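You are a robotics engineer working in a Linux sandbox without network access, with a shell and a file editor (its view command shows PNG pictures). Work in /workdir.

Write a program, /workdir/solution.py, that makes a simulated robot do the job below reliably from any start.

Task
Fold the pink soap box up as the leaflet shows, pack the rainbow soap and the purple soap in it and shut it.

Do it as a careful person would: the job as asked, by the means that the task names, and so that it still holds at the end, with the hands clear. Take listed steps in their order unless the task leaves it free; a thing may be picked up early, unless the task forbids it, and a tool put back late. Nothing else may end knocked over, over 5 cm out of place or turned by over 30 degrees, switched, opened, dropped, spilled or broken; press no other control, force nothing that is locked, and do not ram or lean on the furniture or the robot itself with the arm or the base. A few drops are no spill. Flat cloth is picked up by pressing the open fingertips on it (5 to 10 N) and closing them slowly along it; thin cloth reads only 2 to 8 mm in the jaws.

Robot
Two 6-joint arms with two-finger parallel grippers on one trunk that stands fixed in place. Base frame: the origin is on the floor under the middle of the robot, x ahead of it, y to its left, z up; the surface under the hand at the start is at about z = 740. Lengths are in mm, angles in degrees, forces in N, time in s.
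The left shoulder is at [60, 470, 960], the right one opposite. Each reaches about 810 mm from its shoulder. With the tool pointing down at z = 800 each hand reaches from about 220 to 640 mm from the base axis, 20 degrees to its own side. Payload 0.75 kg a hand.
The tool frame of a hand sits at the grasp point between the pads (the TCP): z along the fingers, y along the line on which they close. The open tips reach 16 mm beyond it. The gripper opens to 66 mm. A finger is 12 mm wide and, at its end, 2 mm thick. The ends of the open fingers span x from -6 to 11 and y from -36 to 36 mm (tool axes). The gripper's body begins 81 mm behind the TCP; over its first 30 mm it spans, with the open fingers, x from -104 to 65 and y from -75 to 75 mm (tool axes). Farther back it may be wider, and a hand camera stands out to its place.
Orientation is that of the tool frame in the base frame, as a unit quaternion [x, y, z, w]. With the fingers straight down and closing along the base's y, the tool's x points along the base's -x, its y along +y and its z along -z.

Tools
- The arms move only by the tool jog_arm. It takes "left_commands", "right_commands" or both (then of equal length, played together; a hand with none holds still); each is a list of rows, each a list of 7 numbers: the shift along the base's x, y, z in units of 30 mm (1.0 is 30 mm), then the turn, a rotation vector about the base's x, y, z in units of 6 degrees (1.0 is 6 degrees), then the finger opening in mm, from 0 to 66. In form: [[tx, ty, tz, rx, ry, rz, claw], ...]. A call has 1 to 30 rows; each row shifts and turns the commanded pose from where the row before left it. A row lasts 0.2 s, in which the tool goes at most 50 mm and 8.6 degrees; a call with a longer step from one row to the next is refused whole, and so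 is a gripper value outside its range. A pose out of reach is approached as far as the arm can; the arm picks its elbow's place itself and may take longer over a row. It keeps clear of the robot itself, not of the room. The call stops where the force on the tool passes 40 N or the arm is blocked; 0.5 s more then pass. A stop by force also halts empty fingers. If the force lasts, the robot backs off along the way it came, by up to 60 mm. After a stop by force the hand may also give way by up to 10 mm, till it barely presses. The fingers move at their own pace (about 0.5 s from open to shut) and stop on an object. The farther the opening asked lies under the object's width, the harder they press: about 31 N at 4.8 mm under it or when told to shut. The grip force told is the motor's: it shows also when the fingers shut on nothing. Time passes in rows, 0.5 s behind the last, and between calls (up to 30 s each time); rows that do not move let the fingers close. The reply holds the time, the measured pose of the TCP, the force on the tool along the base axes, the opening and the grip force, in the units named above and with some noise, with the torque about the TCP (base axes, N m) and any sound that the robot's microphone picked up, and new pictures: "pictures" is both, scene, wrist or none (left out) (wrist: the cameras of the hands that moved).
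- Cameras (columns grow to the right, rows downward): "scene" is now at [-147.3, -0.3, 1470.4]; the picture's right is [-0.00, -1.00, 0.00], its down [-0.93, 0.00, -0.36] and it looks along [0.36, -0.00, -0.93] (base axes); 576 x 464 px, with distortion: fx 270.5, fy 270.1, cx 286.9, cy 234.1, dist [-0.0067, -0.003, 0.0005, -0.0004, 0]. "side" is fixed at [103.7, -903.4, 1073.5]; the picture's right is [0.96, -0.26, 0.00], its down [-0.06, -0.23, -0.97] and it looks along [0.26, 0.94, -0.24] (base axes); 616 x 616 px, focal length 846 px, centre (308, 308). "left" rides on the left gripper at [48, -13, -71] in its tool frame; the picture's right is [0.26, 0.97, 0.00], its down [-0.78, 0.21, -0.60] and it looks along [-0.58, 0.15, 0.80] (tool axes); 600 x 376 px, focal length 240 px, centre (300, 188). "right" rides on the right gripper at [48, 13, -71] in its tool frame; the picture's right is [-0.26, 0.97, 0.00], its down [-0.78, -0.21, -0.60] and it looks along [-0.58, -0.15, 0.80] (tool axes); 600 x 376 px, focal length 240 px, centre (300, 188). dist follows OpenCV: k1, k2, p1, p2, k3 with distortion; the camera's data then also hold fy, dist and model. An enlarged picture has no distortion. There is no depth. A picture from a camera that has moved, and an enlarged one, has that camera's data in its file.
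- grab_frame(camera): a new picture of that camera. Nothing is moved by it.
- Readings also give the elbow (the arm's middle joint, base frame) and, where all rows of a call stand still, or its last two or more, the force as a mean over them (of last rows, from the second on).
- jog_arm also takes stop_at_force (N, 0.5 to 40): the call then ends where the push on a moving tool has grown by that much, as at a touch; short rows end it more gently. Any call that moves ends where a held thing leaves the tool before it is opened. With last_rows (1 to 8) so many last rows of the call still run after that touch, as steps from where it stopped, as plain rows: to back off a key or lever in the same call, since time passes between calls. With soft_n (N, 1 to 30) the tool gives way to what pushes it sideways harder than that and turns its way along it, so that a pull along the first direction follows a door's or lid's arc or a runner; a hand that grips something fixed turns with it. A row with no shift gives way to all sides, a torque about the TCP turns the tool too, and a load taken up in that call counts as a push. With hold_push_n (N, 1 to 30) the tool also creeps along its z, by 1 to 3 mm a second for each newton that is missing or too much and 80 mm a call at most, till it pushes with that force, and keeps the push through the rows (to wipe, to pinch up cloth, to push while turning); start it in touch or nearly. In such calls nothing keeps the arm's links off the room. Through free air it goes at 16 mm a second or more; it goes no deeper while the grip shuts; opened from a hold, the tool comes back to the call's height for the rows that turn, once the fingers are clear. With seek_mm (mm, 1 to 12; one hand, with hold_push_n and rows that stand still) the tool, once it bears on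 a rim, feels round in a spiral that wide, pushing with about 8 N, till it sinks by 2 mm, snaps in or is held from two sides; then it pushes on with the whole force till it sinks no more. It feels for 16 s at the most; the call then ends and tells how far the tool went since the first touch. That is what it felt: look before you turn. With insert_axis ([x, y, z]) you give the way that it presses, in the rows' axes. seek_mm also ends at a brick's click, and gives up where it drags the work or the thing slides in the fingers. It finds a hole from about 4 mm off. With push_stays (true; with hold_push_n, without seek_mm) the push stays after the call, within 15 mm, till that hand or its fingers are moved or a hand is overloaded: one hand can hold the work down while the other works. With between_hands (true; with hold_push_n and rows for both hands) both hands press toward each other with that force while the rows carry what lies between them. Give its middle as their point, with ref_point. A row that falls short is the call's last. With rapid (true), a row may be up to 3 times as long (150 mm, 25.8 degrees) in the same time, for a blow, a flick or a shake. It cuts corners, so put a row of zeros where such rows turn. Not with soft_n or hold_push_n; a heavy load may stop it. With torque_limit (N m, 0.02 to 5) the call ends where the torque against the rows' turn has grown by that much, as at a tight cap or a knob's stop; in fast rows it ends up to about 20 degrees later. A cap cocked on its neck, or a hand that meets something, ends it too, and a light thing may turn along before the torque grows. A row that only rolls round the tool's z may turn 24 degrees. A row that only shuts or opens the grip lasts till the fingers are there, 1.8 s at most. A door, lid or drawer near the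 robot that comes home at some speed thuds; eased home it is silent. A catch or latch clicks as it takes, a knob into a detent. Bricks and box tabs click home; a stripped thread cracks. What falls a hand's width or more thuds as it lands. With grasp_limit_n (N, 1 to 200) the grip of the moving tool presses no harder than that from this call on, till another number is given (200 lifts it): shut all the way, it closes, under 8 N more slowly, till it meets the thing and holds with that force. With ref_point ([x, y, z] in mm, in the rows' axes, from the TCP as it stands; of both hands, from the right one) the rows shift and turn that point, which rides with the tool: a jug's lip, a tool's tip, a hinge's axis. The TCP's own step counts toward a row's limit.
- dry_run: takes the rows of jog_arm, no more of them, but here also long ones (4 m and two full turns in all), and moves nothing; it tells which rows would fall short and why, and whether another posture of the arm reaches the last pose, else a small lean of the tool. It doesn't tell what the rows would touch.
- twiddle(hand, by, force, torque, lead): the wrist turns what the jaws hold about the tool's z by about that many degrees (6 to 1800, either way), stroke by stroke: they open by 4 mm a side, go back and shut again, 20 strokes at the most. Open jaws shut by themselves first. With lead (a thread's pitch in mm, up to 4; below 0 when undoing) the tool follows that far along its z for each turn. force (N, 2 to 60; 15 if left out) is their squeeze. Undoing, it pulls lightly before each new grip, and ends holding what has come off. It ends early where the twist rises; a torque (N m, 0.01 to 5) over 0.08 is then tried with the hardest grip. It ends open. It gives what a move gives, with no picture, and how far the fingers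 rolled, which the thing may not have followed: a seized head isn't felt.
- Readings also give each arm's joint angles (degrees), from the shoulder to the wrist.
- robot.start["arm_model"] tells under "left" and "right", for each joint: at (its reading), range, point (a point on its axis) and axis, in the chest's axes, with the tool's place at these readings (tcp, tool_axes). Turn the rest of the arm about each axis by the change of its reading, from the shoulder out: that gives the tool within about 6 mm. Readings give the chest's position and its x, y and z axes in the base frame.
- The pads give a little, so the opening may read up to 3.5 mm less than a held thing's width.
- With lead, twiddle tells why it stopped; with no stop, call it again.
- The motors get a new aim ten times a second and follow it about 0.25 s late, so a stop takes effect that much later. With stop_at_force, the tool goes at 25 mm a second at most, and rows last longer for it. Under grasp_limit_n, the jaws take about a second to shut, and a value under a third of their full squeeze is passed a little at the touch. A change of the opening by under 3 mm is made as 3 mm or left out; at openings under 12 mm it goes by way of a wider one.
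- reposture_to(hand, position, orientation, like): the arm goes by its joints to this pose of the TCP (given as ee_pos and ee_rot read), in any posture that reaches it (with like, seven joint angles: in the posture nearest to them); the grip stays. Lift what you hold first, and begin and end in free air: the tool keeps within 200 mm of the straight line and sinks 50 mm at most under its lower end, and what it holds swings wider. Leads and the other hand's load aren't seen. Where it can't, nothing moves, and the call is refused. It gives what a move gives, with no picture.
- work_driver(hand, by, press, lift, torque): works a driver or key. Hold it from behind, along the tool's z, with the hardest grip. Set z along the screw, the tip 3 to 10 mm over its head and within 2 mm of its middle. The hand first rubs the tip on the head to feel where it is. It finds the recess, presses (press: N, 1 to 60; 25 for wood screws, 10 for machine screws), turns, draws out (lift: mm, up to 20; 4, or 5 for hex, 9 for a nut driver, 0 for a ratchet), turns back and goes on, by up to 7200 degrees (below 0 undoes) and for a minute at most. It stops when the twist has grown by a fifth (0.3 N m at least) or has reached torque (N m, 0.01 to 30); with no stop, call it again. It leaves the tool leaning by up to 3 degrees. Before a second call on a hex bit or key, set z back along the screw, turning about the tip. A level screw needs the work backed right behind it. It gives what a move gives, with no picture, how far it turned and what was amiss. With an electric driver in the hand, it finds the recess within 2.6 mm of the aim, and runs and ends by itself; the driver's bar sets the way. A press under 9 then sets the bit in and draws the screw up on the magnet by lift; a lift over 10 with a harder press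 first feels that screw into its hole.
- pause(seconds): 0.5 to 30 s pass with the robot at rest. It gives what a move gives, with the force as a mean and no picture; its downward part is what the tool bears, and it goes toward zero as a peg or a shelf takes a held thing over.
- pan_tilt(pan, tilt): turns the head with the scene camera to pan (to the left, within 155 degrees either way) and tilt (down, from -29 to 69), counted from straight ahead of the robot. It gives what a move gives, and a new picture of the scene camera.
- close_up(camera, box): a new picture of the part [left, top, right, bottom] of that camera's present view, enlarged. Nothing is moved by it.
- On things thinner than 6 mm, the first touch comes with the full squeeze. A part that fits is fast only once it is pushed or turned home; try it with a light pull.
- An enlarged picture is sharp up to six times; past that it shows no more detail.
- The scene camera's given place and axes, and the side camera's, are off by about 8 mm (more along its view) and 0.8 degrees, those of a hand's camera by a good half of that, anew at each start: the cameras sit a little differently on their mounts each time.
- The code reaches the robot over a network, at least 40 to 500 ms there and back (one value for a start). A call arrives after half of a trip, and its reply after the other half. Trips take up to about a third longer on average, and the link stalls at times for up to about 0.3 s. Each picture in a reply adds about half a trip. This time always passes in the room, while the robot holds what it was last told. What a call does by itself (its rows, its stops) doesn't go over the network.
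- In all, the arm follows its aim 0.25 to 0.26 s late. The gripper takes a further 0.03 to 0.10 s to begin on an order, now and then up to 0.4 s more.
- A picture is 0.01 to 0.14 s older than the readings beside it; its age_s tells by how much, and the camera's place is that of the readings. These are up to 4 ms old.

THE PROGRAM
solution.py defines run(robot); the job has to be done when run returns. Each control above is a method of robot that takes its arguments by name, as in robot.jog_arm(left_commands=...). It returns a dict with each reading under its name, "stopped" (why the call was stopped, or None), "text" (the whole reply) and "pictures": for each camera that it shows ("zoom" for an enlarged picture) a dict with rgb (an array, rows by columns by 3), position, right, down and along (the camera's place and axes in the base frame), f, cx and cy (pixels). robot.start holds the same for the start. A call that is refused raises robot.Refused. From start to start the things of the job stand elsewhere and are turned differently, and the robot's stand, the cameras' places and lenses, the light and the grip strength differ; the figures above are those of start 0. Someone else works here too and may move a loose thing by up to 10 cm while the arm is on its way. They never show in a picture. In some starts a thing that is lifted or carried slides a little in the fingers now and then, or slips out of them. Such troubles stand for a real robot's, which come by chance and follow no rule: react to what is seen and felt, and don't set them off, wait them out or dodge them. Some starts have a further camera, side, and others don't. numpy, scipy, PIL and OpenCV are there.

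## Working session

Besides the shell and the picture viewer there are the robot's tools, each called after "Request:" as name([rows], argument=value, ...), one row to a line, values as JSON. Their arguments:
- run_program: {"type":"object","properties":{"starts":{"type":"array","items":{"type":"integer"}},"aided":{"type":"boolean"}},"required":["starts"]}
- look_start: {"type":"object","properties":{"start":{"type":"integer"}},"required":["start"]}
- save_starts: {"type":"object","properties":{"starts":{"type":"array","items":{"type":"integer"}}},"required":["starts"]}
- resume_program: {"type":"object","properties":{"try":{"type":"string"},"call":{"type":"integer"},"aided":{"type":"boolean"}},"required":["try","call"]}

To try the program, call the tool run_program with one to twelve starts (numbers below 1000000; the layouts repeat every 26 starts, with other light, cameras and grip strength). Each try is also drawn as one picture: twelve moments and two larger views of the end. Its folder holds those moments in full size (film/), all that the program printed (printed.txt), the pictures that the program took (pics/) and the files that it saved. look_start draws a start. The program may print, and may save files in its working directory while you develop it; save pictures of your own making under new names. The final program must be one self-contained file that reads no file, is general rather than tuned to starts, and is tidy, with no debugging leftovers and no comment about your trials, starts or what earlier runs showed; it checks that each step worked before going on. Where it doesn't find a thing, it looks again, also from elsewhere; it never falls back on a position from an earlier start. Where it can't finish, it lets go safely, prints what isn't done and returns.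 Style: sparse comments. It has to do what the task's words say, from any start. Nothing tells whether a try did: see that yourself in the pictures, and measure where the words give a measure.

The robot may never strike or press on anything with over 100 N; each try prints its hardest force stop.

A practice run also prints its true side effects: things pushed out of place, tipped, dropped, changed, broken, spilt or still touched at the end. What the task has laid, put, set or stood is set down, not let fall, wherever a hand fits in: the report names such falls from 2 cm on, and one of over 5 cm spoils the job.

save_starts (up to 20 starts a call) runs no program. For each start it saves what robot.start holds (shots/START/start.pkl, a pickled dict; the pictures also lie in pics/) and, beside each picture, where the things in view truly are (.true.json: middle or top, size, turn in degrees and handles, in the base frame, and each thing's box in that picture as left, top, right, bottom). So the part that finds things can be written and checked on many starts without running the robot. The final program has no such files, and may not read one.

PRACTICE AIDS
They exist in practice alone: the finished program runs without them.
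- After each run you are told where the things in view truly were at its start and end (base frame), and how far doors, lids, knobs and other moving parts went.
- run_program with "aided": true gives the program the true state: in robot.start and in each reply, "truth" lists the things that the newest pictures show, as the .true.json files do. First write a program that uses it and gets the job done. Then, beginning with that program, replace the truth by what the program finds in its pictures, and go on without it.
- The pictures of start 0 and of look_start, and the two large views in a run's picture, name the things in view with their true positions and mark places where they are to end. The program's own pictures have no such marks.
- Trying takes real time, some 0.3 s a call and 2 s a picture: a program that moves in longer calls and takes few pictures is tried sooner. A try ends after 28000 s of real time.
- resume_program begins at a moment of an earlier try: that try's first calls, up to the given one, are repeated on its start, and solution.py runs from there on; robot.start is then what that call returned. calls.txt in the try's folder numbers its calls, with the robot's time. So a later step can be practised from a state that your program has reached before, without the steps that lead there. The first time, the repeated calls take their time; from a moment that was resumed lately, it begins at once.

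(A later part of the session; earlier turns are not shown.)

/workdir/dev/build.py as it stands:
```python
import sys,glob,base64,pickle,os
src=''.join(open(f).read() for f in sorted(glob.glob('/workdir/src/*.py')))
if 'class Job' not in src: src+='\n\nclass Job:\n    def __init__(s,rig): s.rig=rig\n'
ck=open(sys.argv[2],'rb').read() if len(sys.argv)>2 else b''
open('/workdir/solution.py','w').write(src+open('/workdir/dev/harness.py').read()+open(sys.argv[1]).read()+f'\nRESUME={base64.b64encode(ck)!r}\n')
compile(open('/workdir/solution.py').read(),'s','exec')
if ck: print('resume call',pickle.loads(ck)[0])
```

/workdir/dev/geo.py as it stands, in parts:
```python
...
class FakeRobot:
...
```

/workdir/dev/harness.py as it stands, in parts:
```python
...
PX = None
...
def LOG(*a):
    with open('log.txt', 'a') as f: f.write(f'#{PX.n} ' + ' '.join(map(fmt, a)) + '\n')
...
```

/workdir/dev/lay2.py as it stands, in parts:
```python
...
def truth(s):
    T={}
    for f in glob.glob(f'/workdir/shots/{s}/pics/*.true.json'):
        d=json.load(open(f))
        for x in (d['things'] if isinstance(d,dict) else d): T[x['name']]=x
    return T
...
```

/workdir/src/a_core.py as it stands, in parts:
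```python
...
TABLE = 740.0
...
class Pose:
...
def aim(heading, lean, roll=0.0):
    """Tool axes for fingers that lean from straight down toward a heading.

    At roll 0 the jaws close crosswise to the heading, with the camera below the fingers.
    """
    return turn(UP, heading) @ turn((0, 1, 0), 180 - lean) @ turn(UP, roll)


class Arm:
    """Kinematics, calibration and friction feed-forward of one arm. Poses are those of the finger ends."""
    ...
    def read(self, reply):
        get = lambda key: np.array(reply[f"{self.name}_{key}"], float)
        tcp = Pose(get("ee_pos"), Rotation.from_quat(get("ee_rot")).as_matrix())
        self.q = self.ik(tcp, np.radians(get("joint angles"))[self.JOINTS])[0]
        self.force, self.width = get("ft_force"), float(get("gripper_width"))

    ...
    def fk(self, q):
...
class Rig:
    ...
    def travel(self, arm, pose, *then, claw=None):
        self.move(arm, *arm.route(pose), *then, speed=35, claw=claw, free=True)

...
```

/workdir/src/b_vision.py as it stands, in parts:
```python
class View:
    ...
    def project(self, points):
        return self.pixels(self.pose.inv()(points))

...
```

```bash
cd /workdir; for f in dev/x7.py dev/x9.py dev/x10.py dev/x11.py dev/x13.py dev/x14.py dev/pinch.py dev/geo.py dev/lay2.py; do echo "### $f"; cat $f; done; ls runs | tail -5; ls runs/059*; cat shots/9/pics/*scene*.true.json | head -c 3000
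```

```text
### dev/x7.py
def experiment(job):
    rig=job.rig;L,R=rig.arms
    job.drag([flat_pose(356,66,-88),flat_pose(356,66,-97)]);job.relocate(L)
    for arm,s,lean in((L,-1,42),(R,1,35)):
        h=job.other(arm);job.hold(h,(-s*18,0,CARD),aim(-90*h.sign,lean))
        C=lambda:Crease(job.box,f'{arm.name} side',0,12,90*s,40)
        rig.move(arm,C().pose(50,60),claw=66,free=True,speed=35);job.relocate(arm);TRUTH('held')
        job.pry(arm,C(),17,35);TRUTH('rest',arm.name)
        job.overfold(arm,C(),137,4,7);TRUTH('rest',arm.name)
        assert ang(f'{arm.name} side',None)>60
        CHECK(arm.name+'side',job)
        for t in(-1,1):
            job.fold_ear(arm,s,t);TRUTH('rest',arm.name)
        rig.move(arm,arm.target.shifted(0,40*arm.sign,40));job.let_go(h)
        rig.move(h,h.target.shifted(0,120*h.sign,20))
        CHECK(arm.name+'ears',job)
    PX.grab_frame(camera='side')
### dev/x9.py
def experiment(job):
    rig=job.rig;L,R=rig.arms
    job.angles.update({'left side':78,'left front ear':86,'left back ear':86})
    rig.move(L,L.target.shifted(0,80,30));job.let_go(R);rig.move(R,R.target.shifted(0,-120,20))
    arm,h,s=R,L,1
    job.hold(h,(-28,0,CARD),aim(-90,28,180))
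    C=lambda:Crease(job.box,f'{arm.name} side',0,12,90*s,40)
    rig.travel(arm,C().pose(50,60),claw=66);job.relocate(arm);TRUTH('held')
    job.pry(arm,C(),17,35);TRUTH('rest',arm.name)
    job.overfold(arm,C(),137,4,7);TRUTH('rest',arm.name)
    assert ang(f'{arm.name} side',None)>60
    job.angles['right side']=80
    for end in('front','back'):
        job.fold_ear(R,'right',end);TRUTH('rest','right')
    rig.move(R,R.target.shifted(0,-80,30));job.let_go(L)
    CHECK('ears',job)
    job.carry(L,'left side',flat_pose(340,125,-40));job.relocate(L);TRUTH('carried')
    PX.grab_frame(camera='side')
    CHECK('poseB',job)
### dev/x10.py
def experiment(job):
    rig=job.rig;L,R=rig.arms;TRUTH('','left')
    c=Crease(job.box,'front wall',0,12,90,30,76.3)
    def go(o,i):
        p,w=job.straddle(c,o,i);rig.servo(R,p,12,w,2,3)
        h=vec(0,R.width/2,0)*np.sign(c.finger[1])
        f=lambda p:vec((p-c.origin)@c.out,p[2]-740)
        LOG(o,i,'O',f(R.pose(h)),'I',f(R.pose(-h)),R.width,rig.servoed);TRUTH('','right')
        assert ang('front wall',None)<97
    p,w=job.straddle(c,(60,62),(32,80));rig.move(R,p,claw=w)
    for o,i in(((57,36),(29,56)),((42,36),(14,56)),((28,33),(0,55)),((16,29),(-12,51)),((7,24),(-21,44)),((5,22),(-23,37)),((3,20),(-23,30)),((2,17),(-21,23)),((2,12),(-20,16)),((2,9),(-19,11))):
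        go(o,i)
    CHECK('wedged',job)
    for k,(mid,lam) in enumerate(((-7,0),(-6,7),(-5,14),(-4,7),(-3.5,0),(-3.5,10),(-3.5,0))):
        p,w=job.straddle(c,(mid+5*cosd(lam),9.5-5*sind(lam)),(mid-5*cosd(lam),9.5+5*sind(lam)))
        with suppress(Slipped):rig.send({R:R.rows([p],3,claw=0,load=np.zeros(3))+R.stay(2)})
        r=PX.last;LOG(lam,R.width,r['right_grip_force'],[l for l in r['text'].split('\n') if 'sound' in l or 'click' in l],[k for k in r if 'sound' in k]);TRUTH('pinched','right')
    ZOOM('side',c.origin,90)
    rig.send({R:R.stay(3,claw=30)+R.rows([p.shifted(0,0,60)],15)});TRUTH('rest','right')
    ZOOM('side',c.origin,90)
    CHECK('rolled',job)
### dev/x11.py
def pinch(job,arm,c,steps,speed=4):
    rows=[]
    for a,b in zip(steps,steps[1:]):
        a,b=np.array(a,float),np.array(b,float)
        for k in np.linspace(0,1,int(np.abs(a-b)[:4].max()/speed)+2)[1:]:
            s=a+k*(b-a);p,w=job.straddle(c,s[:2],s[2:4])
            rows+=arm.rows([p],10,claw=min(w,66),load=c.vector(*s[4:]))
    with suppress(Slipped):job.rig.send({arm:rows})
    h=vec(0,arm.width/2,0)*np.sign(c.finger[1]);f=lambda p:vec((p-c.origin)@c.out,p[2]-740)
    LOG(steps[-1],'O',f(arm.pose(h)),'I',f(arm.pose(-h)),arm.force);TRUTH('',arm.name)
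def experiment(job):
    rig=job.rig;L,R=rig.arms;TRUTH('','left')
    job.angles.update({'front wall':90,'wall top':80,'inner wall':99,'left side':88,'right side':88})
    job.let_go(L);rig.move(L,L.target.shifted(40,100,20))
    job.hold(R,(30,20,CARD),aim(job.box.yaw+90,26,180))
    C=lambda:Crease(job.box,'back wall',-20,12,-90,40,156.6)
    rig.travel(L,C().pose(170,70),claw=66);job.relocate(L);TRUTH('held')
    job.pry(L,C(),9,125,50);TRUTH('rest','left')
    ZOOM('side',job.box((0,130,20)),130)
    CHECK('lidup',job)
    c=Crease(job.box,'lid flap',-20,12,-90,40)
    S=[(38,8,-1,16,0,0),(38,40,-10,50,0,0),(25,45,-25,56,0,0),(10,25,-38,35,-4,0),(10,18,-38,22,-8,-3),(13,14,-36,3,-8,-14),(6,18,-36,3,-6,-18),(1.5,20,-36,3,-6,-18),(-8,19,-36,3,-5,-20),(-16,12,-36,3,-2,-22),(-19,7,-38,3,0,-24)]
    S[0]=(*c.place(L),*(c.place(L)+(-39,8)),0,0)
    for k in range(len(S)-1):
        pinch(job,L,c,S[k:k+2])
        if k in(4,7,9):ZOOM('side',c.origin,90)
    PX.pause(seconds=7);TRUTH('held','left')
    rig.move(L,L.target.shifted(0,0,15),L.target.shifted(0,0,80),load=np.zeros(3),speed=10,claw=40);TRUTH('rest','left')
    ZOOM('side',c.origin,90)
    CHECK('flap',job)
### dev/x13.py
def pinch(job,arm,c,steps,speed=4):
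    rows=[]
    for a,b in zip(steps,steps[1:]):
        a,b=np.array(a,float),np.array(b,float)
        for k in np.linspace(0,1,int(np.abs(a-b)[:4].max()/speed)+2)[1:]:
            s=a+k*(b-a);p,w=job.straddle(c,s[:2],s[2:4])
            rows+=arm.rows([p],10,claw=min(w,66),load=c.vector(*s[4:]))
    with suppress(Slipped):job.rig.send({arm:rows})
    h=vec(0,arm.width/2,0)*np.sign(c.finger[1]);f=lambda p:vec((p-c.origin)@c.out,p[2]-740)
    LOG(steps[-1],'O',f(arm.pose(h)),'I',f(arm.pose(-h)),arm.force);TRUTH('',arm.name)
def wing(job,arm,hand,roll):
    rig=job.rig
    C=lambda:Crease(job.box,f'{hand} lid wing',5,17,roll,62)
    rig.travel(arm,C().pose(42,70),claw=62);c=C()
    rig.move(arm,c.pose(40,20),speed=12,free=True)
    S=[(40,20,-20,38,0,0),(36,2,-22,17,0,-1),(25,2,-33,17,-4,-1)]
    for k in range(len(S)-1):pinch(job,arm,c,S[k:k+2])
    h=vec(0,arm.width/2,0)*np.sign(c.finger[1]);du=(arm.pose(h)-c.origin)@c.out-25;LOG('du',du)
    c.origin=c.origin+du*c.out
    S=[S[-1],(25,2,-35,8,-5,-2),(24,4,-37,3,-5,-5),(21,10,-40,3,-4,-8),(16,15,-42,3,-3,-10),(9,19,-43,3,-3,-12),(1,20,-44,3,-2,-12),(-9,17,-45,3,-2,-14),(-17,11,-45,3,-1,-16),(-20,5,-45,3,0,-18)]
    for k in range(len(S)-1):
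        pinch(job,arm,c,S[k:k+2],3)
        if k in(1,8):ZOOM('side',c.origin,60)
    PX.pause(seconds=7);TRUTH('held',arm.name)
    rig.move(arm,arm.target.shifted(0,0,15),arm.target.shifted(0,0,80),load=np.zeros(3),speed=10,claw=40);TRUTH('rest',arm.name)
    ZOOM('side',c.origin,90)
def experiment(job):
    rig=job.rig;L,R=rig.arms;TRUTH('','left')
    job.box=flat_pose(345,50,-24.5)
    wing(job,L,'left',-90)
    assert ang('left lid wing',None)>80
    CHECK('wing1',job)
    rig.move(L,L.target.shifted(0,60,30));job.let_go(R)
    job.carry(R,'front wall',flat_pose(385,50,10))
    job.hold(R,(30,15,CARD),aim(job.box.yaw+60,22,180))
    rig.travel(L,Pose(job.box((60,130,90)),aim(job.box.yaw,0,-90)),claw=66);TRUTH('carried','left')
    b=PX.truth['pink soap box'];job.box=flat_pose(b['centre'][0]+2,b['centre'][1]-2,b['yaw'])
    wing(job,L,'right',90)
    CHECK('wing2',job)
### dev/x14.py
def truthbox(job,cam):
    TRUTH('',cam);b=PX.truth['pink soap box'];job.box=flat_pose(b['centre'][0]+2.5,b['centre'][1]-(2 if cam=='left' else 4),b['yaw'])
def experiment(job):
    rig=job.rig;L,R=rig.arms;truthbox(job,'left')
    rig.move(L,L.target.shifted(0,60,30));job.let_go(R);rig.move(R,R.target.shifted(0,-120,20))
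    job.carry(L,'left side',flat_pose(275,55,-90))
    for arm,s in((L,-1),(R,1)):
        h=job.other(arm);truthbox(job,h.name)
        job.hold(h,(-s*28,135,CARD),aim(-90*h.sign,30))
        C=lambda w=40:Crease(job.box,f"{arm.name} lid wing",4,12,90*s,w)
        rig.travel(arm,C().pose(45,60),claw=40);truthbox(job,arm.name);LOG('g',arm.gravity(arm.solve(C().pose(28,0))))
        job.pry(arm,C(),15,28,45);TRUTH('rest',arm.name)
        arm.claw=22;job.overfold(arm,C(22),168,4,4);TRUTH('rest',arm.name)
        assert ang(f'{arm.name} lid wing',None)>80
        rig.move(arm,arm.target.shifted(0,60*arm.sign,40));job.let_go(h);rig.move(h,h.target.shifted(0,100*h.sign,20))
        CHECK(arm.name+'wing',job)
    ZOOM('side',job.box((0,80,20)),160)
### dev/pinch.py
def pinch(job,arm,c,steps,speed=3,squeeze=0,limit=200,truth=True):
    rows=[]
    for a,b in zip(steps,steps[1:]):
        a,b=np.array(a,float),np.array(b,float)
        for k in np.linspace(0,1,int(np.abs(a-b)[:4].max()/speed)+2)[1:]:
            s=a+k*(b-a);p,w=job.straddle(c,s[:2],s[2:4])
            rows+=arm.rows([p],10,claw=np.clip(w-squeeze,0,66),load=c.vector(*s[4:]))
    try:job.rig.send({arm:rows},grasp_limit_n=limit)
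    except Slipped:pass
    h=vec(0,arm.width/2,0)*np.sign(c.finger[1]);f=lambda p:vec((p-c.origin)@c.out,p[2]-740)
    LOG(vec(*steps[-1]),'O',f(arm.pose(h)),'I',f(arm.pose(-h)),'F',vec(arm.force@c.out,arm.force[2]),PX.last[f'{arm.name}_grip_force'])
    if truth:TRUTH('',arm.name)
def truthbox(job,cam):
    TRUTH('',cam);b=PX.truth['pink soap box'];job.box=flat_pose(b['centre'][0]+2.5,b['centre'][1]-(2 if cam=='left' else 4),b['yaw'])
### dev/geo.py
import glob,pickle
exec(''.join(open(f).read() for f in sorted(glob.glob('/workdir/src/*.py'))))
from scipy.spatial import ConvexHull
import itertools
np.set_printoptions(precision=1,suppress=True,linewidth=200)
class Hull:
    def __init__(s,V):
        V=np.array(V,float);h=ConvexHull(V);s.E=h.equations;P=[]
        for a,b in {tuple(sorted(e)) for t in h.simplices for e in itertools.combinations(t,2)}:
            P.append(np.linspace(V[a],V[b],int(np.linalg.norm(V[a]-V[b])/4)+2))
        s.P=np.concatenate(P)
def box(x,y,h):return [(a,b,-c) for a in x for b in y for c in h]
_c={}
def gripper(name,w):
    k=(name,round(w))
    if k not in _c:
        g={};cy=-13 if name=='left' else 13
        for s in(1,-1):
            g[f'f{s}']=Hull(box((-5,5),(s*w/2,s*(w/2+2)),(0,))+box((-30,28),(s*(w/2+4.5),s*(w/2+27)),(57,))+box((-24,24),(s*(w/2+4.5),s*(w/2+27)),(85,)))
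        g['rail']=Hull(box((-22,22),(-77,77),(85,105))+box((-42,28),(-77,77),(107,115)))
        g['cam']=Hull(box((30,62),(cy-13,cy+13),(84,112)))
        g['brk']=Hull(box((-113,),(-25,25),(103,))+box((-126,),(-25,25),(127,))+box((-76,-40),(-25,25),(152,))+box((-40,),(-25,25),(125,)))
        g['wrist']=Hull(box((-48,30),(-28,28),(115,235)))
        _c[k]=g
    return _c[k]
def dist(h1,p1,h2,p2):
    t=p2.inv()*p1
    a=(t(h1.P)@h2.E[:,:3].T+h2.E[:,3]).max(1).min();b=(t.inv()(h2.P)@h1.E[:,:3].T+h1.E[:,3]).max(1).min()
    return min(a,b)
PH={n:Hull([(x,y,z) for x,y in p.corners for z in(0,CARD)]) for n,p in PANELS.items()}
PLAT=Hull([(x,y,z) for x in(0,170) for y in(-300,500) for z in(700,830)])
LEAF=Hull([(540,-200,740),(540,400,740),(540+130,-200,990),(540+130,400,990),(750,-200,740),(750,400,740)])
I=Pose((0,0,0))
def hand_hand(a,pa,wa,b,pb,wb):
    return min((round(dist(h,pa,g,pb)),n,m) for n,h in gripper(a,wa).items() for m,g in gripper(b,wb).items())
def hand_room(a,pa,wa):
    return min((round(dist(h,pa,g,I)),n,m) for n,h in gripper(a,wa).items() for m,g in(('plat',PLAT),('leaf',LEAF)))
def hand_table(a,pa,wa):
    return min((round(pa(h.P)[:,2].min()-740),n) for n,h in gripper(a,wa).items() if n[0]!='f')
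def hand_box(a,pa,wa,B,ang,skip=()):
    F=panel_frames(B,ang)
    return min((round(dist(h,pa,PH[m],F[m]),1),n,m) for n,h in gripper(a,wa).items() for m in PANELS if m not in skip and (F[m].R[2,2]<.99 or F[m].p[2]>741 or n[0]!='f'))
class FakeRobot:
    def __init__(s,n=9):s.start=pickle.load(open(f'/workdir/shots/{n}/start.pkl','rb'))
RIG=Rig(FakeRobot());L,R=RIG.arms
def joints(arm,pose):
    q=arm.ik(rest_pose(arm)*Pose(-TIP),arm.q)[0];a=rest_pose(arm);d=a.to(pose)
    for k in range(1,11):q,m=arm.ik(a.step(d*k/10)*Pose(-TIP),q)
    return np.degrees(q).round(),round(m,1)
### dev/lay2.py
exec(open('/workdir/dev/geo.py').read())
import json
def truth(s):
    T={}
    for f in glob.glob(f'/workdir/shots/{s}/pics/*.true.json'):
        d=json.load(open(f))
        for x in (d['things'] if isinstance(d,dict) else d): T[x['name']]=x
    return T
if __name__=='__main__':
  ims=[]
  for s in range(26):
    st=pickle.load(open(f'shots/{s}/start.pkl','rb'));v=View(st['pictures']['scene'])
    x,y=np.meshgrid(np.arange(720,100,-3.3),np.arange(480,-480,-3.3),indexing='ij')
    uv=v.project(np.stack([x,y,np.full_like(x,742)],-1)).astype(np.float32)
    im=cv2.remap(v.rgb,uv[...,0],uv[...,1],cv2.INTER_LINEAR)[...,::-1].copy()
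    cv2.putText(im,str(s),(3,16),0,.6,(0,255,255),2)
    cv2.line(im,(145,0),(145,190),(0,255,0),1);cv2.line(im,(0,97),(290,97),(0,255,0),1)
    ims.append(im)
  ims+= [ims[0]*0]*4
  cv2.imwrite('dev/m.png',np.vstack([np.hstack(ims[k:k+5]) for k in range(0,30,5)]))
055_start9
056_start9
057_start9
058_start9
059_start9
calls.txt
ck_down.pkl
ck_pushed.pkl
ck_ready.pkl
ck_stop.pkl
film
film.png
log.txt
pics
printed.txt
solution.py
{"time_s": 0.0, "things": [{"name": "pink soap box", "centre": [322.0, 53.0, 741.0], "size": [173.0, 103.0, 3.0], "yaw": -87.0, "tilt": 0, "foot_top_z": [740.0, 743.0], "box": [183, 187, 250, 233]}, {"name": "rainbow soap", "centre": [406.0, -261.0, 758.0], "size": [64.0, 50.0, 24.0], "yaw": -165.0, "tilt": 0, "foot_top_z": [746.0, 770.0], "box": [300, 148, 325, 173]}, {"name": "pink soap box inside", "top": [323.0, 53.0, 743.0], "size": [146.0, 66.0], "yaw": -87.0}, {"name": "purple soap", "centre": [424.0, -355.0, 758.0], "size": [64.0, 50.0, 24.0], "yaw": -172.0, "tilt": 0, "foot_top_z": [746.0, 770.0], "box": [328, 138, 352, 162]}, {"name": "soap board", "centre": [415.0, -308.0, 743.0], "size": [120.0, 200.0, 6.0], "yaw": -169.0, "tilt": 0, "foot_top_z": [740.0, 746.0], "box": [289, 134, 363, 185]}, {"name": "pink soap box right front ear", "centre": [256.0, -54.0, 741.0], "handles": [[240.0, -51.0, 741.0]], "moves": "turns", "axis": [-0.04, 1.0, 0.0], "pivot": [278.0, -54.0, 741.0], "now": 0.0, "shut_open": [90.0, 0.0], "box": [251, 212, 264, 230]}, {"name": "pink soap box front wall", "centre": [252.0, 50.0, 741.0], "moves": "turns", "axis": [-0.04, 1.0, 0.0], "pivot": [270.0, 51.0, 741.0], "now": -0.0, "shut_open": [90.0, 0.0], "box": [189, 217, 254, 246]}, {"name": "pink soap box right side", "centre": [326.0, -52.0, 741.0], "moves": "turns",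 "axis": [-1.0, -0.04, 0.0], "pivot": [326.0, -33.0, 741.0], "now": 0.0, "shut_open": [90.0, 0.0], "box": [241, 185, 263, 216]}, {"name": "pink soap box wall top", "centre": [231.0, 49.0, 741.0], "moves": "turns", "axis": [-0.04, 1.0, 0.0], "pivot": [234.0, 49.0, 741.0], "now": -0.0, "shut_open": [90.0, 0.0], "box": [193, 228, 254, 247]}, {"name": "pink soap box inner wall", "centre": [210.0, 48.0, 741.0], "handles": [[200.0, 48.0, 741.0]], "moves": "turns", "axis": [-0.04, 1.0, 0.0], "pivot": [227.0, 49.0, 741.0], "now": -0.0, "shut_open": [90.0, 0.0], "box": [196, 230, 254, 247]}, {"name": "pink soap box right back ear", "centre": [395.0, -48.0, 741.0], "handles": [[410.0, -43.0, 741.0]], "moves": "turns", "axis": [0.04, -1.0, 0.0], "pivot": [374.0, -50.0, 741.0], "now": 0.0, "shut_open": [90.0, 0.0], "box": [239, 175, 253, 188]}, {"name": "pink soap box back wall", "centre": [391.0, 56.0, 741.0], "moves": "turns", "axis": [0.04, -1.0, 0.0], "pivot": [373.0, 55.0, 741.0], "now": -0.0, "shut_open": [90.0, 0.0], "box": [180, 178, 241, 203]}, {"name": "pink soap box left front ear", "centre": [247.0, 154.0, 741.0], "handles": [[231.0, 146.0, 741.0]], "moves": "turns", "axis": [-0.04, 1.0, 0.0], "pivot": [269.0, 156.0, 741.0], "now": 0.0, "shut_open": [90.0, 0.0], "box": [176, 233, 190, 249]}, {"name": "pink soap box left side", "centre": [317.0, 158.0, 741.0], "moves": "turns", "axis": [1.0, 0.04, 0.0], "pivot": [318.0, 139.0, 741.0], "now": 0.0, "shut_open": [90.0, 0.0], "box": [170, 204, 189, 237]}, {"name": "pink soap box right lid wing", "centre": [462.0, -36.0, 741.0], "handles": [[470.0, -43.0, 
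```

```bash
cd /workdir; python3 dev/lay2.py; cat > dev/lt.py <<'E'
exec(open('/workdir/dev/lay2.py').read().split("if __name__")[0])
for s in range(26):
    T=truth(s);f=lambda n:(T[n]['centre'][:2],T[n]['yaw']) if n in T else None
    st=pickle.load(open(f'shots/{s}/start.pkl','rb'))
    print(s,f('pink soap box'),'board',f('soap board'),f('rainbow soap'),f('purple soap'),[ (n,T[n].get('centre'),T[n].get('size'),T[n].get('yaw')) for n in T if 'soap' not in n], list(st['pictures']))
E
python3 dev/lt.py
```

```text
0 ([259.0, 41.0], -102.0) board ([358.0, -307.0], -173.0) ([352.0, -259.0], -169.0) ([363.0, -354.0], -176.0) [] ['scene', 'right', 'left', 'side']
1 ([337.0, 184.0], 150.0) board ([338.0, -165.0], -62.0) ([295.0, -188.0], -58.0) ([380.0, -142.0], -65.0) [] ['scene', 'right', 'left', 'side']
2 ([366.0, 105.0], -121.0) board ([370.0, -218.0], 75.0) ([416.0, -230.0], 79.0) ([323.0, -206.0], 72.0) [] ['scene', 'right', 'left', 'side']
3 ([391.0, 170.0], -180.0) board ([386.0, -156.0], -173.0) ([380.0, -108.0], -169.0) ([391.0, -204.0], -176.0) [] ['scene', 'right', 'left', 'side']
4 ([392.0, 175.0], -11.0) board ([349.0, -198.0], -172.0) ([343.0, -151.0], -168.0) ([356.0, -246.0], -175.0) [] ['scene', 'right', 'left', 'side']
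5 ([378.0, 115.0], 32.0) board ([415.0, -189.0], -73.0) ([369.0, -202.0], -69.0) ([461.0, -175.0], -76.0) [] ['scene', 'right', 'left', 'side']
6 ([327.0, 244.0], 8.0) board ([448.0, -35.0], 79.0) ([495.0, -44.0], 83.0) ([401.0, -26.0], 76.0) [] ['scene', 'right', 'left', 'side']
7 ([327.0, 120.0], 8.0) board ([433.0, -157.0], 2.0) ([435.0, -205.0], 6.0) ([431.0, -109.0], -1.0) [] ['scene', 'right', 'left', 'side']
8 ([351.0, 97.0], -118.0) board ([369.0, -241.0], -33.0) ([343.0, -281.0], -29.0) ([395.0, -200.0], -36.0) [] ['scene', 'right', 'left', 'side']
9 ([322.0, 53.0], -87.0) board ([415.0, -308.0], -169.0) ([406.0, -261.0], -165.0) ([424.0, -355.0], -172.0) [] ['scene', 'right', 'left', 'side']
10 ([328.0, 167.0], -147.0) board ([314.0, -280.0], -24.0) ([294.0, -324.0], -20.0) ([334.0, -236.0], -27.0) [] ['scene', 'right', 'left', 'side']
11 ([341.0, 54.0], -117.0) board ([360.0, -186.0], 69.0) ([404.0, -203.0], 73.0) ([315.0, -169.0], 66.0) [] ['scene', 'right', 'left', 'side']
12 ([365.0, 243.0], 172.0) board ([503.0, -156.0], 63.0) ([546.0, -178.0], 67.0) ([460.0, -134.0], 60.0) [] ['scene', 'right', 'left', 'side']
13 ([331.0, 227.0], -123.0) board ([342.0, -147.0], 32.0) ([367.0, -187.0], 36.0) ([317.0, -106.0], 29.0) [] ['scene', 'right', 'left', 'side']
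14 ([398.0, 52.0], -71.0) board ([382.0, -284.0], -59.0) ([341.0, -308.0], -55.0) ([423.0, -259.0], -62.0) [] ['scene', 'right', 'left', 'side']
15 ([350.0, 93.0], -9.0) board None ([416.0, -259.0], 45.0) ([353.0, -187.0], 38.0) [] ['scene', 'right', 'left', 'side']
16 ([304.0, 155.0], 6.0) board None ([359.0, -67.0], -122.0) ([437.0, -124.0], -129.0) [] ['scene', 'right', 'left', 'side']
17 ([382.0, 97.0], -96.0) board ([354.0, -165.0], -134.0) ([320.0, -131.0], -130.0) ([389.0, -198.0], -137.0) [] ['scene', 'right', 'left', 'side']
18 ([274.0, 105.0], -79.0) board ([383.0, -129.0], 15.0) ([396.0, -175.0], 19.0) ([371.0, -82.0], 12.0) [] ['scene', 'right', 'left', 'side']
19 ([388.0, 100.0], -58.0) board None ([413.0, -279.0], -84.0) ([509.0, -276.0], -91.0) [] ['scene', 'right', 'left', 'side']
20 ([324.0, 251.0], -143.0) board ([346.0, -194.0], -149.0) ([321.0, -153.0], -145.0) ([371.0, -235.0], -152.0) [] ['scene', 'right', 'left', 'side']
21 ([389.0, 66.0], -114.0) board ([437.0, -195.0], -12.0) ([428.0, -242.0], -8.0) ([447.0, -148.0], -15.0) [] ['scene', 'right', 'left', 'side']
22 ([382.0, 127.0], -18.0) board ([366.0, -134.0], 112.0) ([411.0, -116.0], 116.0) ([321.0, -152.0], 109.0) [] ['scene', 'right', 'left', 'side']
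23 ([348.0, 167.0], 152.0) board ([366.0, -184.0], -94.0) ([318.0, -181.0], -90.0) ([414.0, -188.0], -97.0) [] ['scene', 'right', 'left', 'side']
24 ([353.0, 101.0], -32.0) board None ([419.0, -136.0], -115.0) ([502.0, -183.0], -122.0) [] ['scene', 'right', 'left', 'side']
25 ([376.0, 97.0], -7.0) board ([500.0, -314.0], -1.0) ([499.0, -362.0], 3.0) ([500.0, -266.0], -4.0) [] ['scene', 'right', 'left', 'side']
```

View /workdir/dev/m.png

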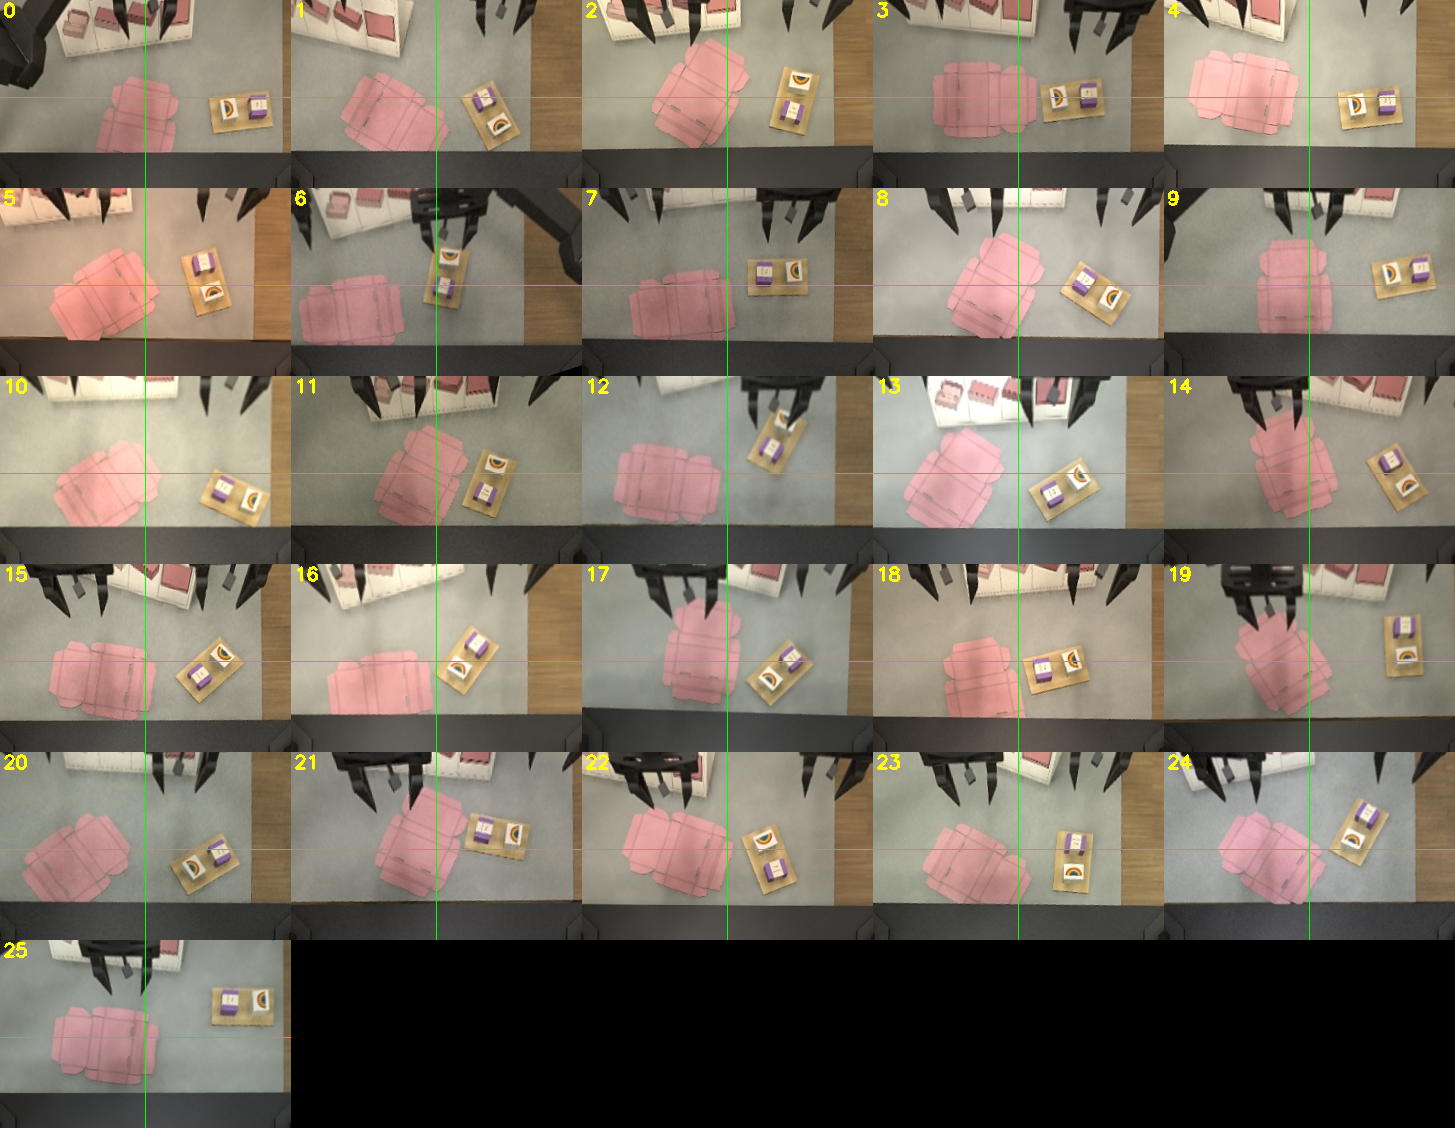

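View /workdir/runs/059_start9/film.png

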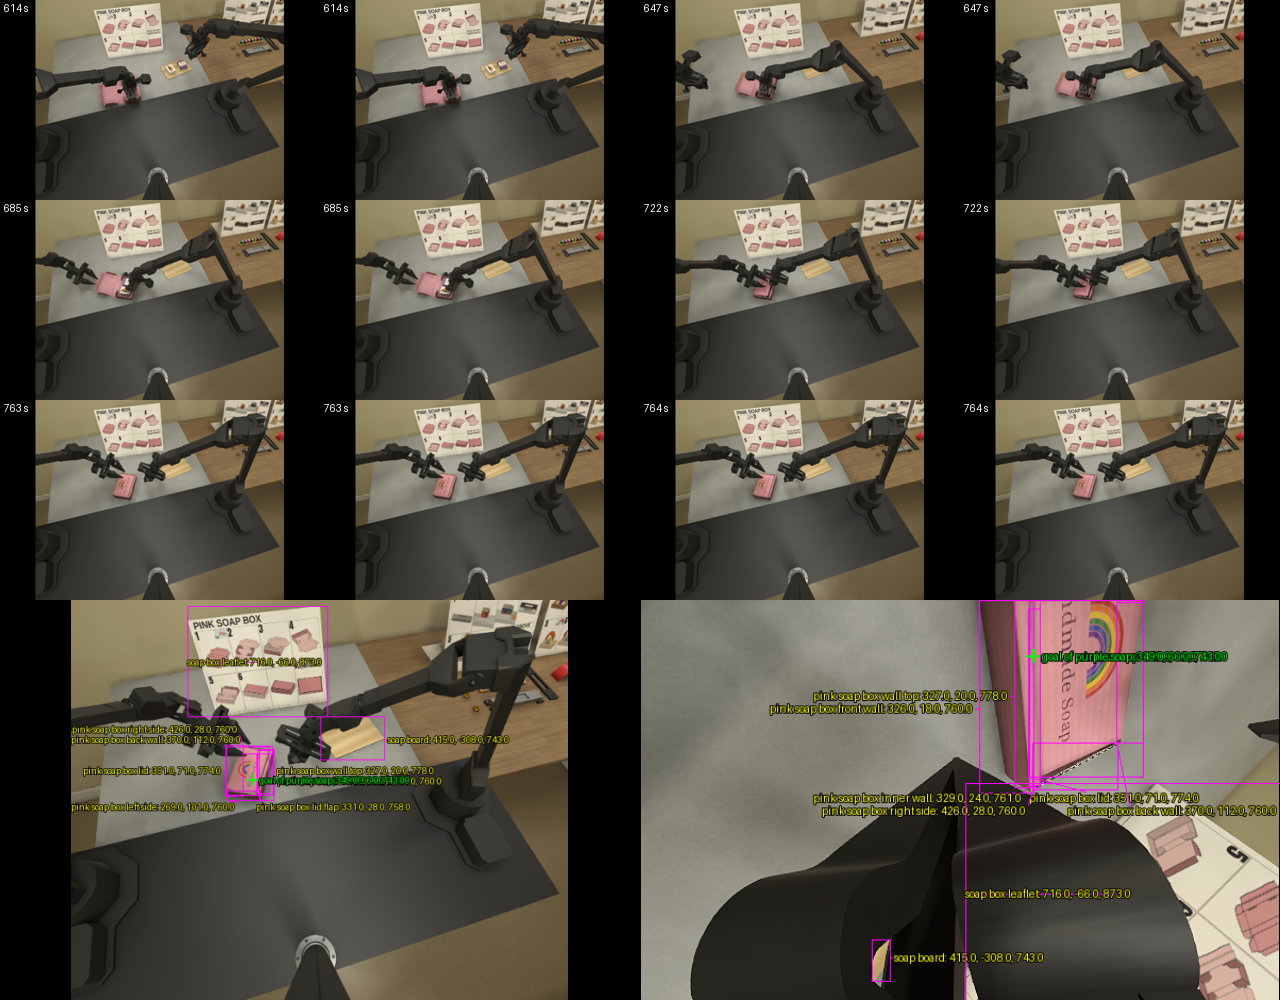

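```bash
cd /workdir; python3 - <<'E'
exec(open('dev/geo.py').read())
np.set_printoptions(precision=3)
for s in (9,0):
  st=FakeRobot(s).start
  for n in('left','right'):
    m=st['arm_model'][n]
    print(n,m['at'],m['range']);print(np.c_[m['point'],m['axis']]);print(m['tcp'],m['tool_axes'])
    a=Arm(st,n);t,ax,p=a.fk(np.zeros(6));print('zero',t.p,t.R.round(2).tolist());print(np.c_[p,ax])
    break
E
ls runs/059_start9/pics | head -40; ls runs/057_start9/pics | head -30
```

```text
left [63.63, 38.45, 0.0, 35.07, 0.03, 107.43, 63.44] [[-175.0, 175.0], [-104.0, 70.0], [0.0, 0.0], [2.0, 178.0], [-175.0, 175.0], [-105.0, 126.0], [-175.0, 175.0]]
[[ 60.    470.    -48.1     0.      0.     -1.   ]
 [ 60.    470.      0.      0.896   0.444   0.   ]
 [ 60.    470.      0.      0.      0.      0.   ]
 [163.6   261.1   197.9     0.896   0.444   0.   ]
 [248.7    89.2   254.6    -0.426   0.859  -0.284]
 [291.3     3.3   283.      0.896   0.444  -0.001]
 [290.5     4.8   178.3     0.008  -0.015   1.   ]]
[289.9, 6.2, 83.3] [[-1.0, 0.0026, 0.007], [0.0028, 0.9999, 0.0145], [-0.007, 0.0145, -0.9999]]
zero [ 119.573  470.109 1759.826] [[1.0, 0.0, -0.0], [-0.0, 1.0, 0.0], [0.0, -0.0, 1.0]]
[[  60.2    470.1    912.       0.       0.      -1.   ]
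 [  60.2    470.1    960.1      0.       1.       0.   ]
 [ 119.753  470.148 1260.083    0.       1.      -0.   ]
 [ 119.796  470.057 1460.1      0.      -0.      -1.   ]
 [ 119.763  470.078 1560.1      0.       1.      -0.   ]
 [ 119.726  470.086 1664.814    0.      -0.      -1.   ]]
left [57.7, 51.08, 0.0, 19.51, 0.12, 110.14, 57.6] [[-175.0, 175.0], [-104.0, 70.0], [0.0, 0.0], [2.0, 178.0], [-175.0, 175.0], [-105.0, 126.0], [-175.0, 175.0]]
[[ 60.    470.    -48.1     0.      0.     -1.   ]
 [ 60.    470.      0.      0.845   0.534   0.   ]
 [ 60.    470.      0.      0.      0.      0.   ]
 [204.7   241.1   142.1     0.845   0.534   0.   ]
 [305.5    81.6   208.6    -0.504   0.797  -0.332]
 [355.9     1.9   241.8     0.846   0.534  -0.002]
 [355.      2.9   137.1     0.008  -0.01    1.   ]]
[354.3, 3.8, 42.1] [[-1.0, 0.0017, 0.0076], [0.0018, 1.0, 0.0097], [-0.0076, 0.0097, -0.9999]]
zero [ 119.467  469.953 1759.808] [[1.0, 0.0, -0.0], [-0.0, 1.0, -0.0], [0.0, 0.0, 1.0]]
[[  60.     470.     912.       0.       0.      -1.   ]
 [  60.     470.     960.1      0.       1.       0.   ]
 [ 119.57   470.01  1260.062    0.       1.      -0.   ]
 [ 119.553  469.995 1460.12    -0.       0.      -1.   ]
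 [ 119.578  470.015 1560.092    0.       1.       0.   ]
 [ 119.57   469.981 1664.801    0.       0.      -1.   ]]
411_left.json
411_left.png
413_right.json
413_right.png
415_side.json
415_side.png
419_right.json
419_right.png
421_right.json
421_right.png
424_right.json
424_right.png
426_right.json
426_right.png
430_right.json
430_right.png
432_right.json
432_right.png
434_right.json
434_right.png
436_right.json
436_right.png
437_left.json
437_left.png
441_right.json
441_right.png
445_side.json
445_side.png
452_side.json
452_side.png
456_side.json
456_side.png
458_side.json
458_side.png
460_side.json
460_side.png
462_side.json
462_side.png
463_zoom.json
463_zoom.png
435_side.json
435_side.png
442_side.json
442_side.png
446_side.json
446_side.png
448_side.json
448_side.png
450_side.json
450_side.png
452_side.json
452_side.png
453_zoom.json
453_zoom.png
455_side.json
455_side.png
457_side.json
457_side.png
459_side.json
459_side.png
461_side.json
461_side.png
463_side.json
463_side.png
464_zoom.json
464_zoom.png
466_side.json
466_side.png
468_side.json
468_side.png
```

```bash
cd /workdir; P=runs/059_start9/pics; python3 dev/mont.py dev/m.png 3 0.8 $P/413_right.png $P/419_right.png $P/421_right.png $P/424_right.png $P/426_right.png $P/430_right.png $P/436_right.png $P/437_left.png $P/411_left.png; cat dev/mont.py
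```

```text
import sys,cv2,numpy as np
def mont(files,cols,scale=1.0,labels=None):
    ims=[cv2.imread(f) if isinstance(f,str) else f for f in files]
    ims=[cv2.resize(i,None,fx=scale,fy=scale,interpolation=cv2.INTER_AREA if scale<1 else cv2.INTER_CUBIC) for i in ims]
    h=max(i.shape[0] for i in ims);w=max(i.shape[1] for i in ims)
    rows=(len(ims)+cols-1)//cols
    o=np.zeros((rows*h,cols*w,3),np.uint8)
    for k,i in enumerate(ims):
        r,c=divmod(k,cols); o[r*h:r*h+i.shape[0],c*w:c*w+i.shape[1]]=i
        l=labels[k] if labels else (files[k].split('/')[-1][:-4] if isinstance(files[k],str) else str(k))
        cv2.putText(o,l,(c*w+3,r*h+14),0,0.45,(0,255,255),1)
    return o
if __name__=='__main__':
    cv2.imwrite(sys.argv[1],mont(sys.argv[4:],int(sys.argv[2]),float(sys.argv[3])))
```

View /workdir/dev/m.png

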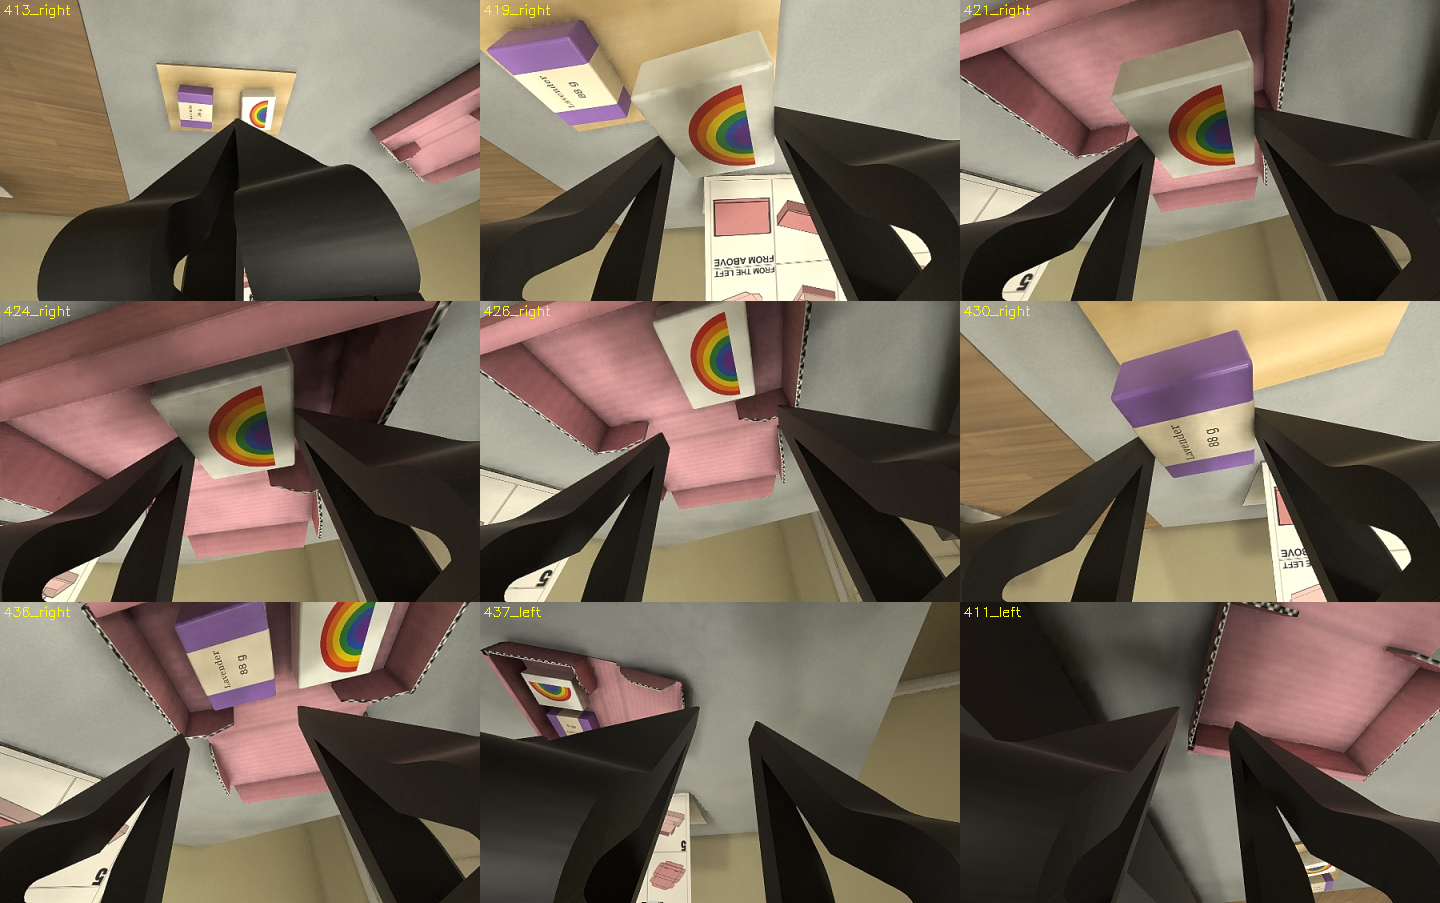

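```bash
cd /workdir; cp -r src dev/src_v1; cat > dev/s1.py <<'E'
def experiment(job):
    rig=job.rig
    for arm in rig.arms:
        rig.travel(arm,Pose([380,470*arm.sign,950],aim(0,10)))
    v=View(PX.pan_tilt(pan=0,tilt=53)['pictures']['scene'])
    uv=v.project([[x,y,TABLE] for x in(200,720) for y in(-430,480)])
    LOG(uv,PX.last['text'][-300:])
    r=PX.close_up(camera='scene',box=[*map(float,uv.min(0)),*map(float,uv.max(0))])
    LOG(r['pictures']['zoom']['rgb'].shape,r['text'][:200])
E
python3 dev/build.py dev/s1.py
```

```text
(no output)
```

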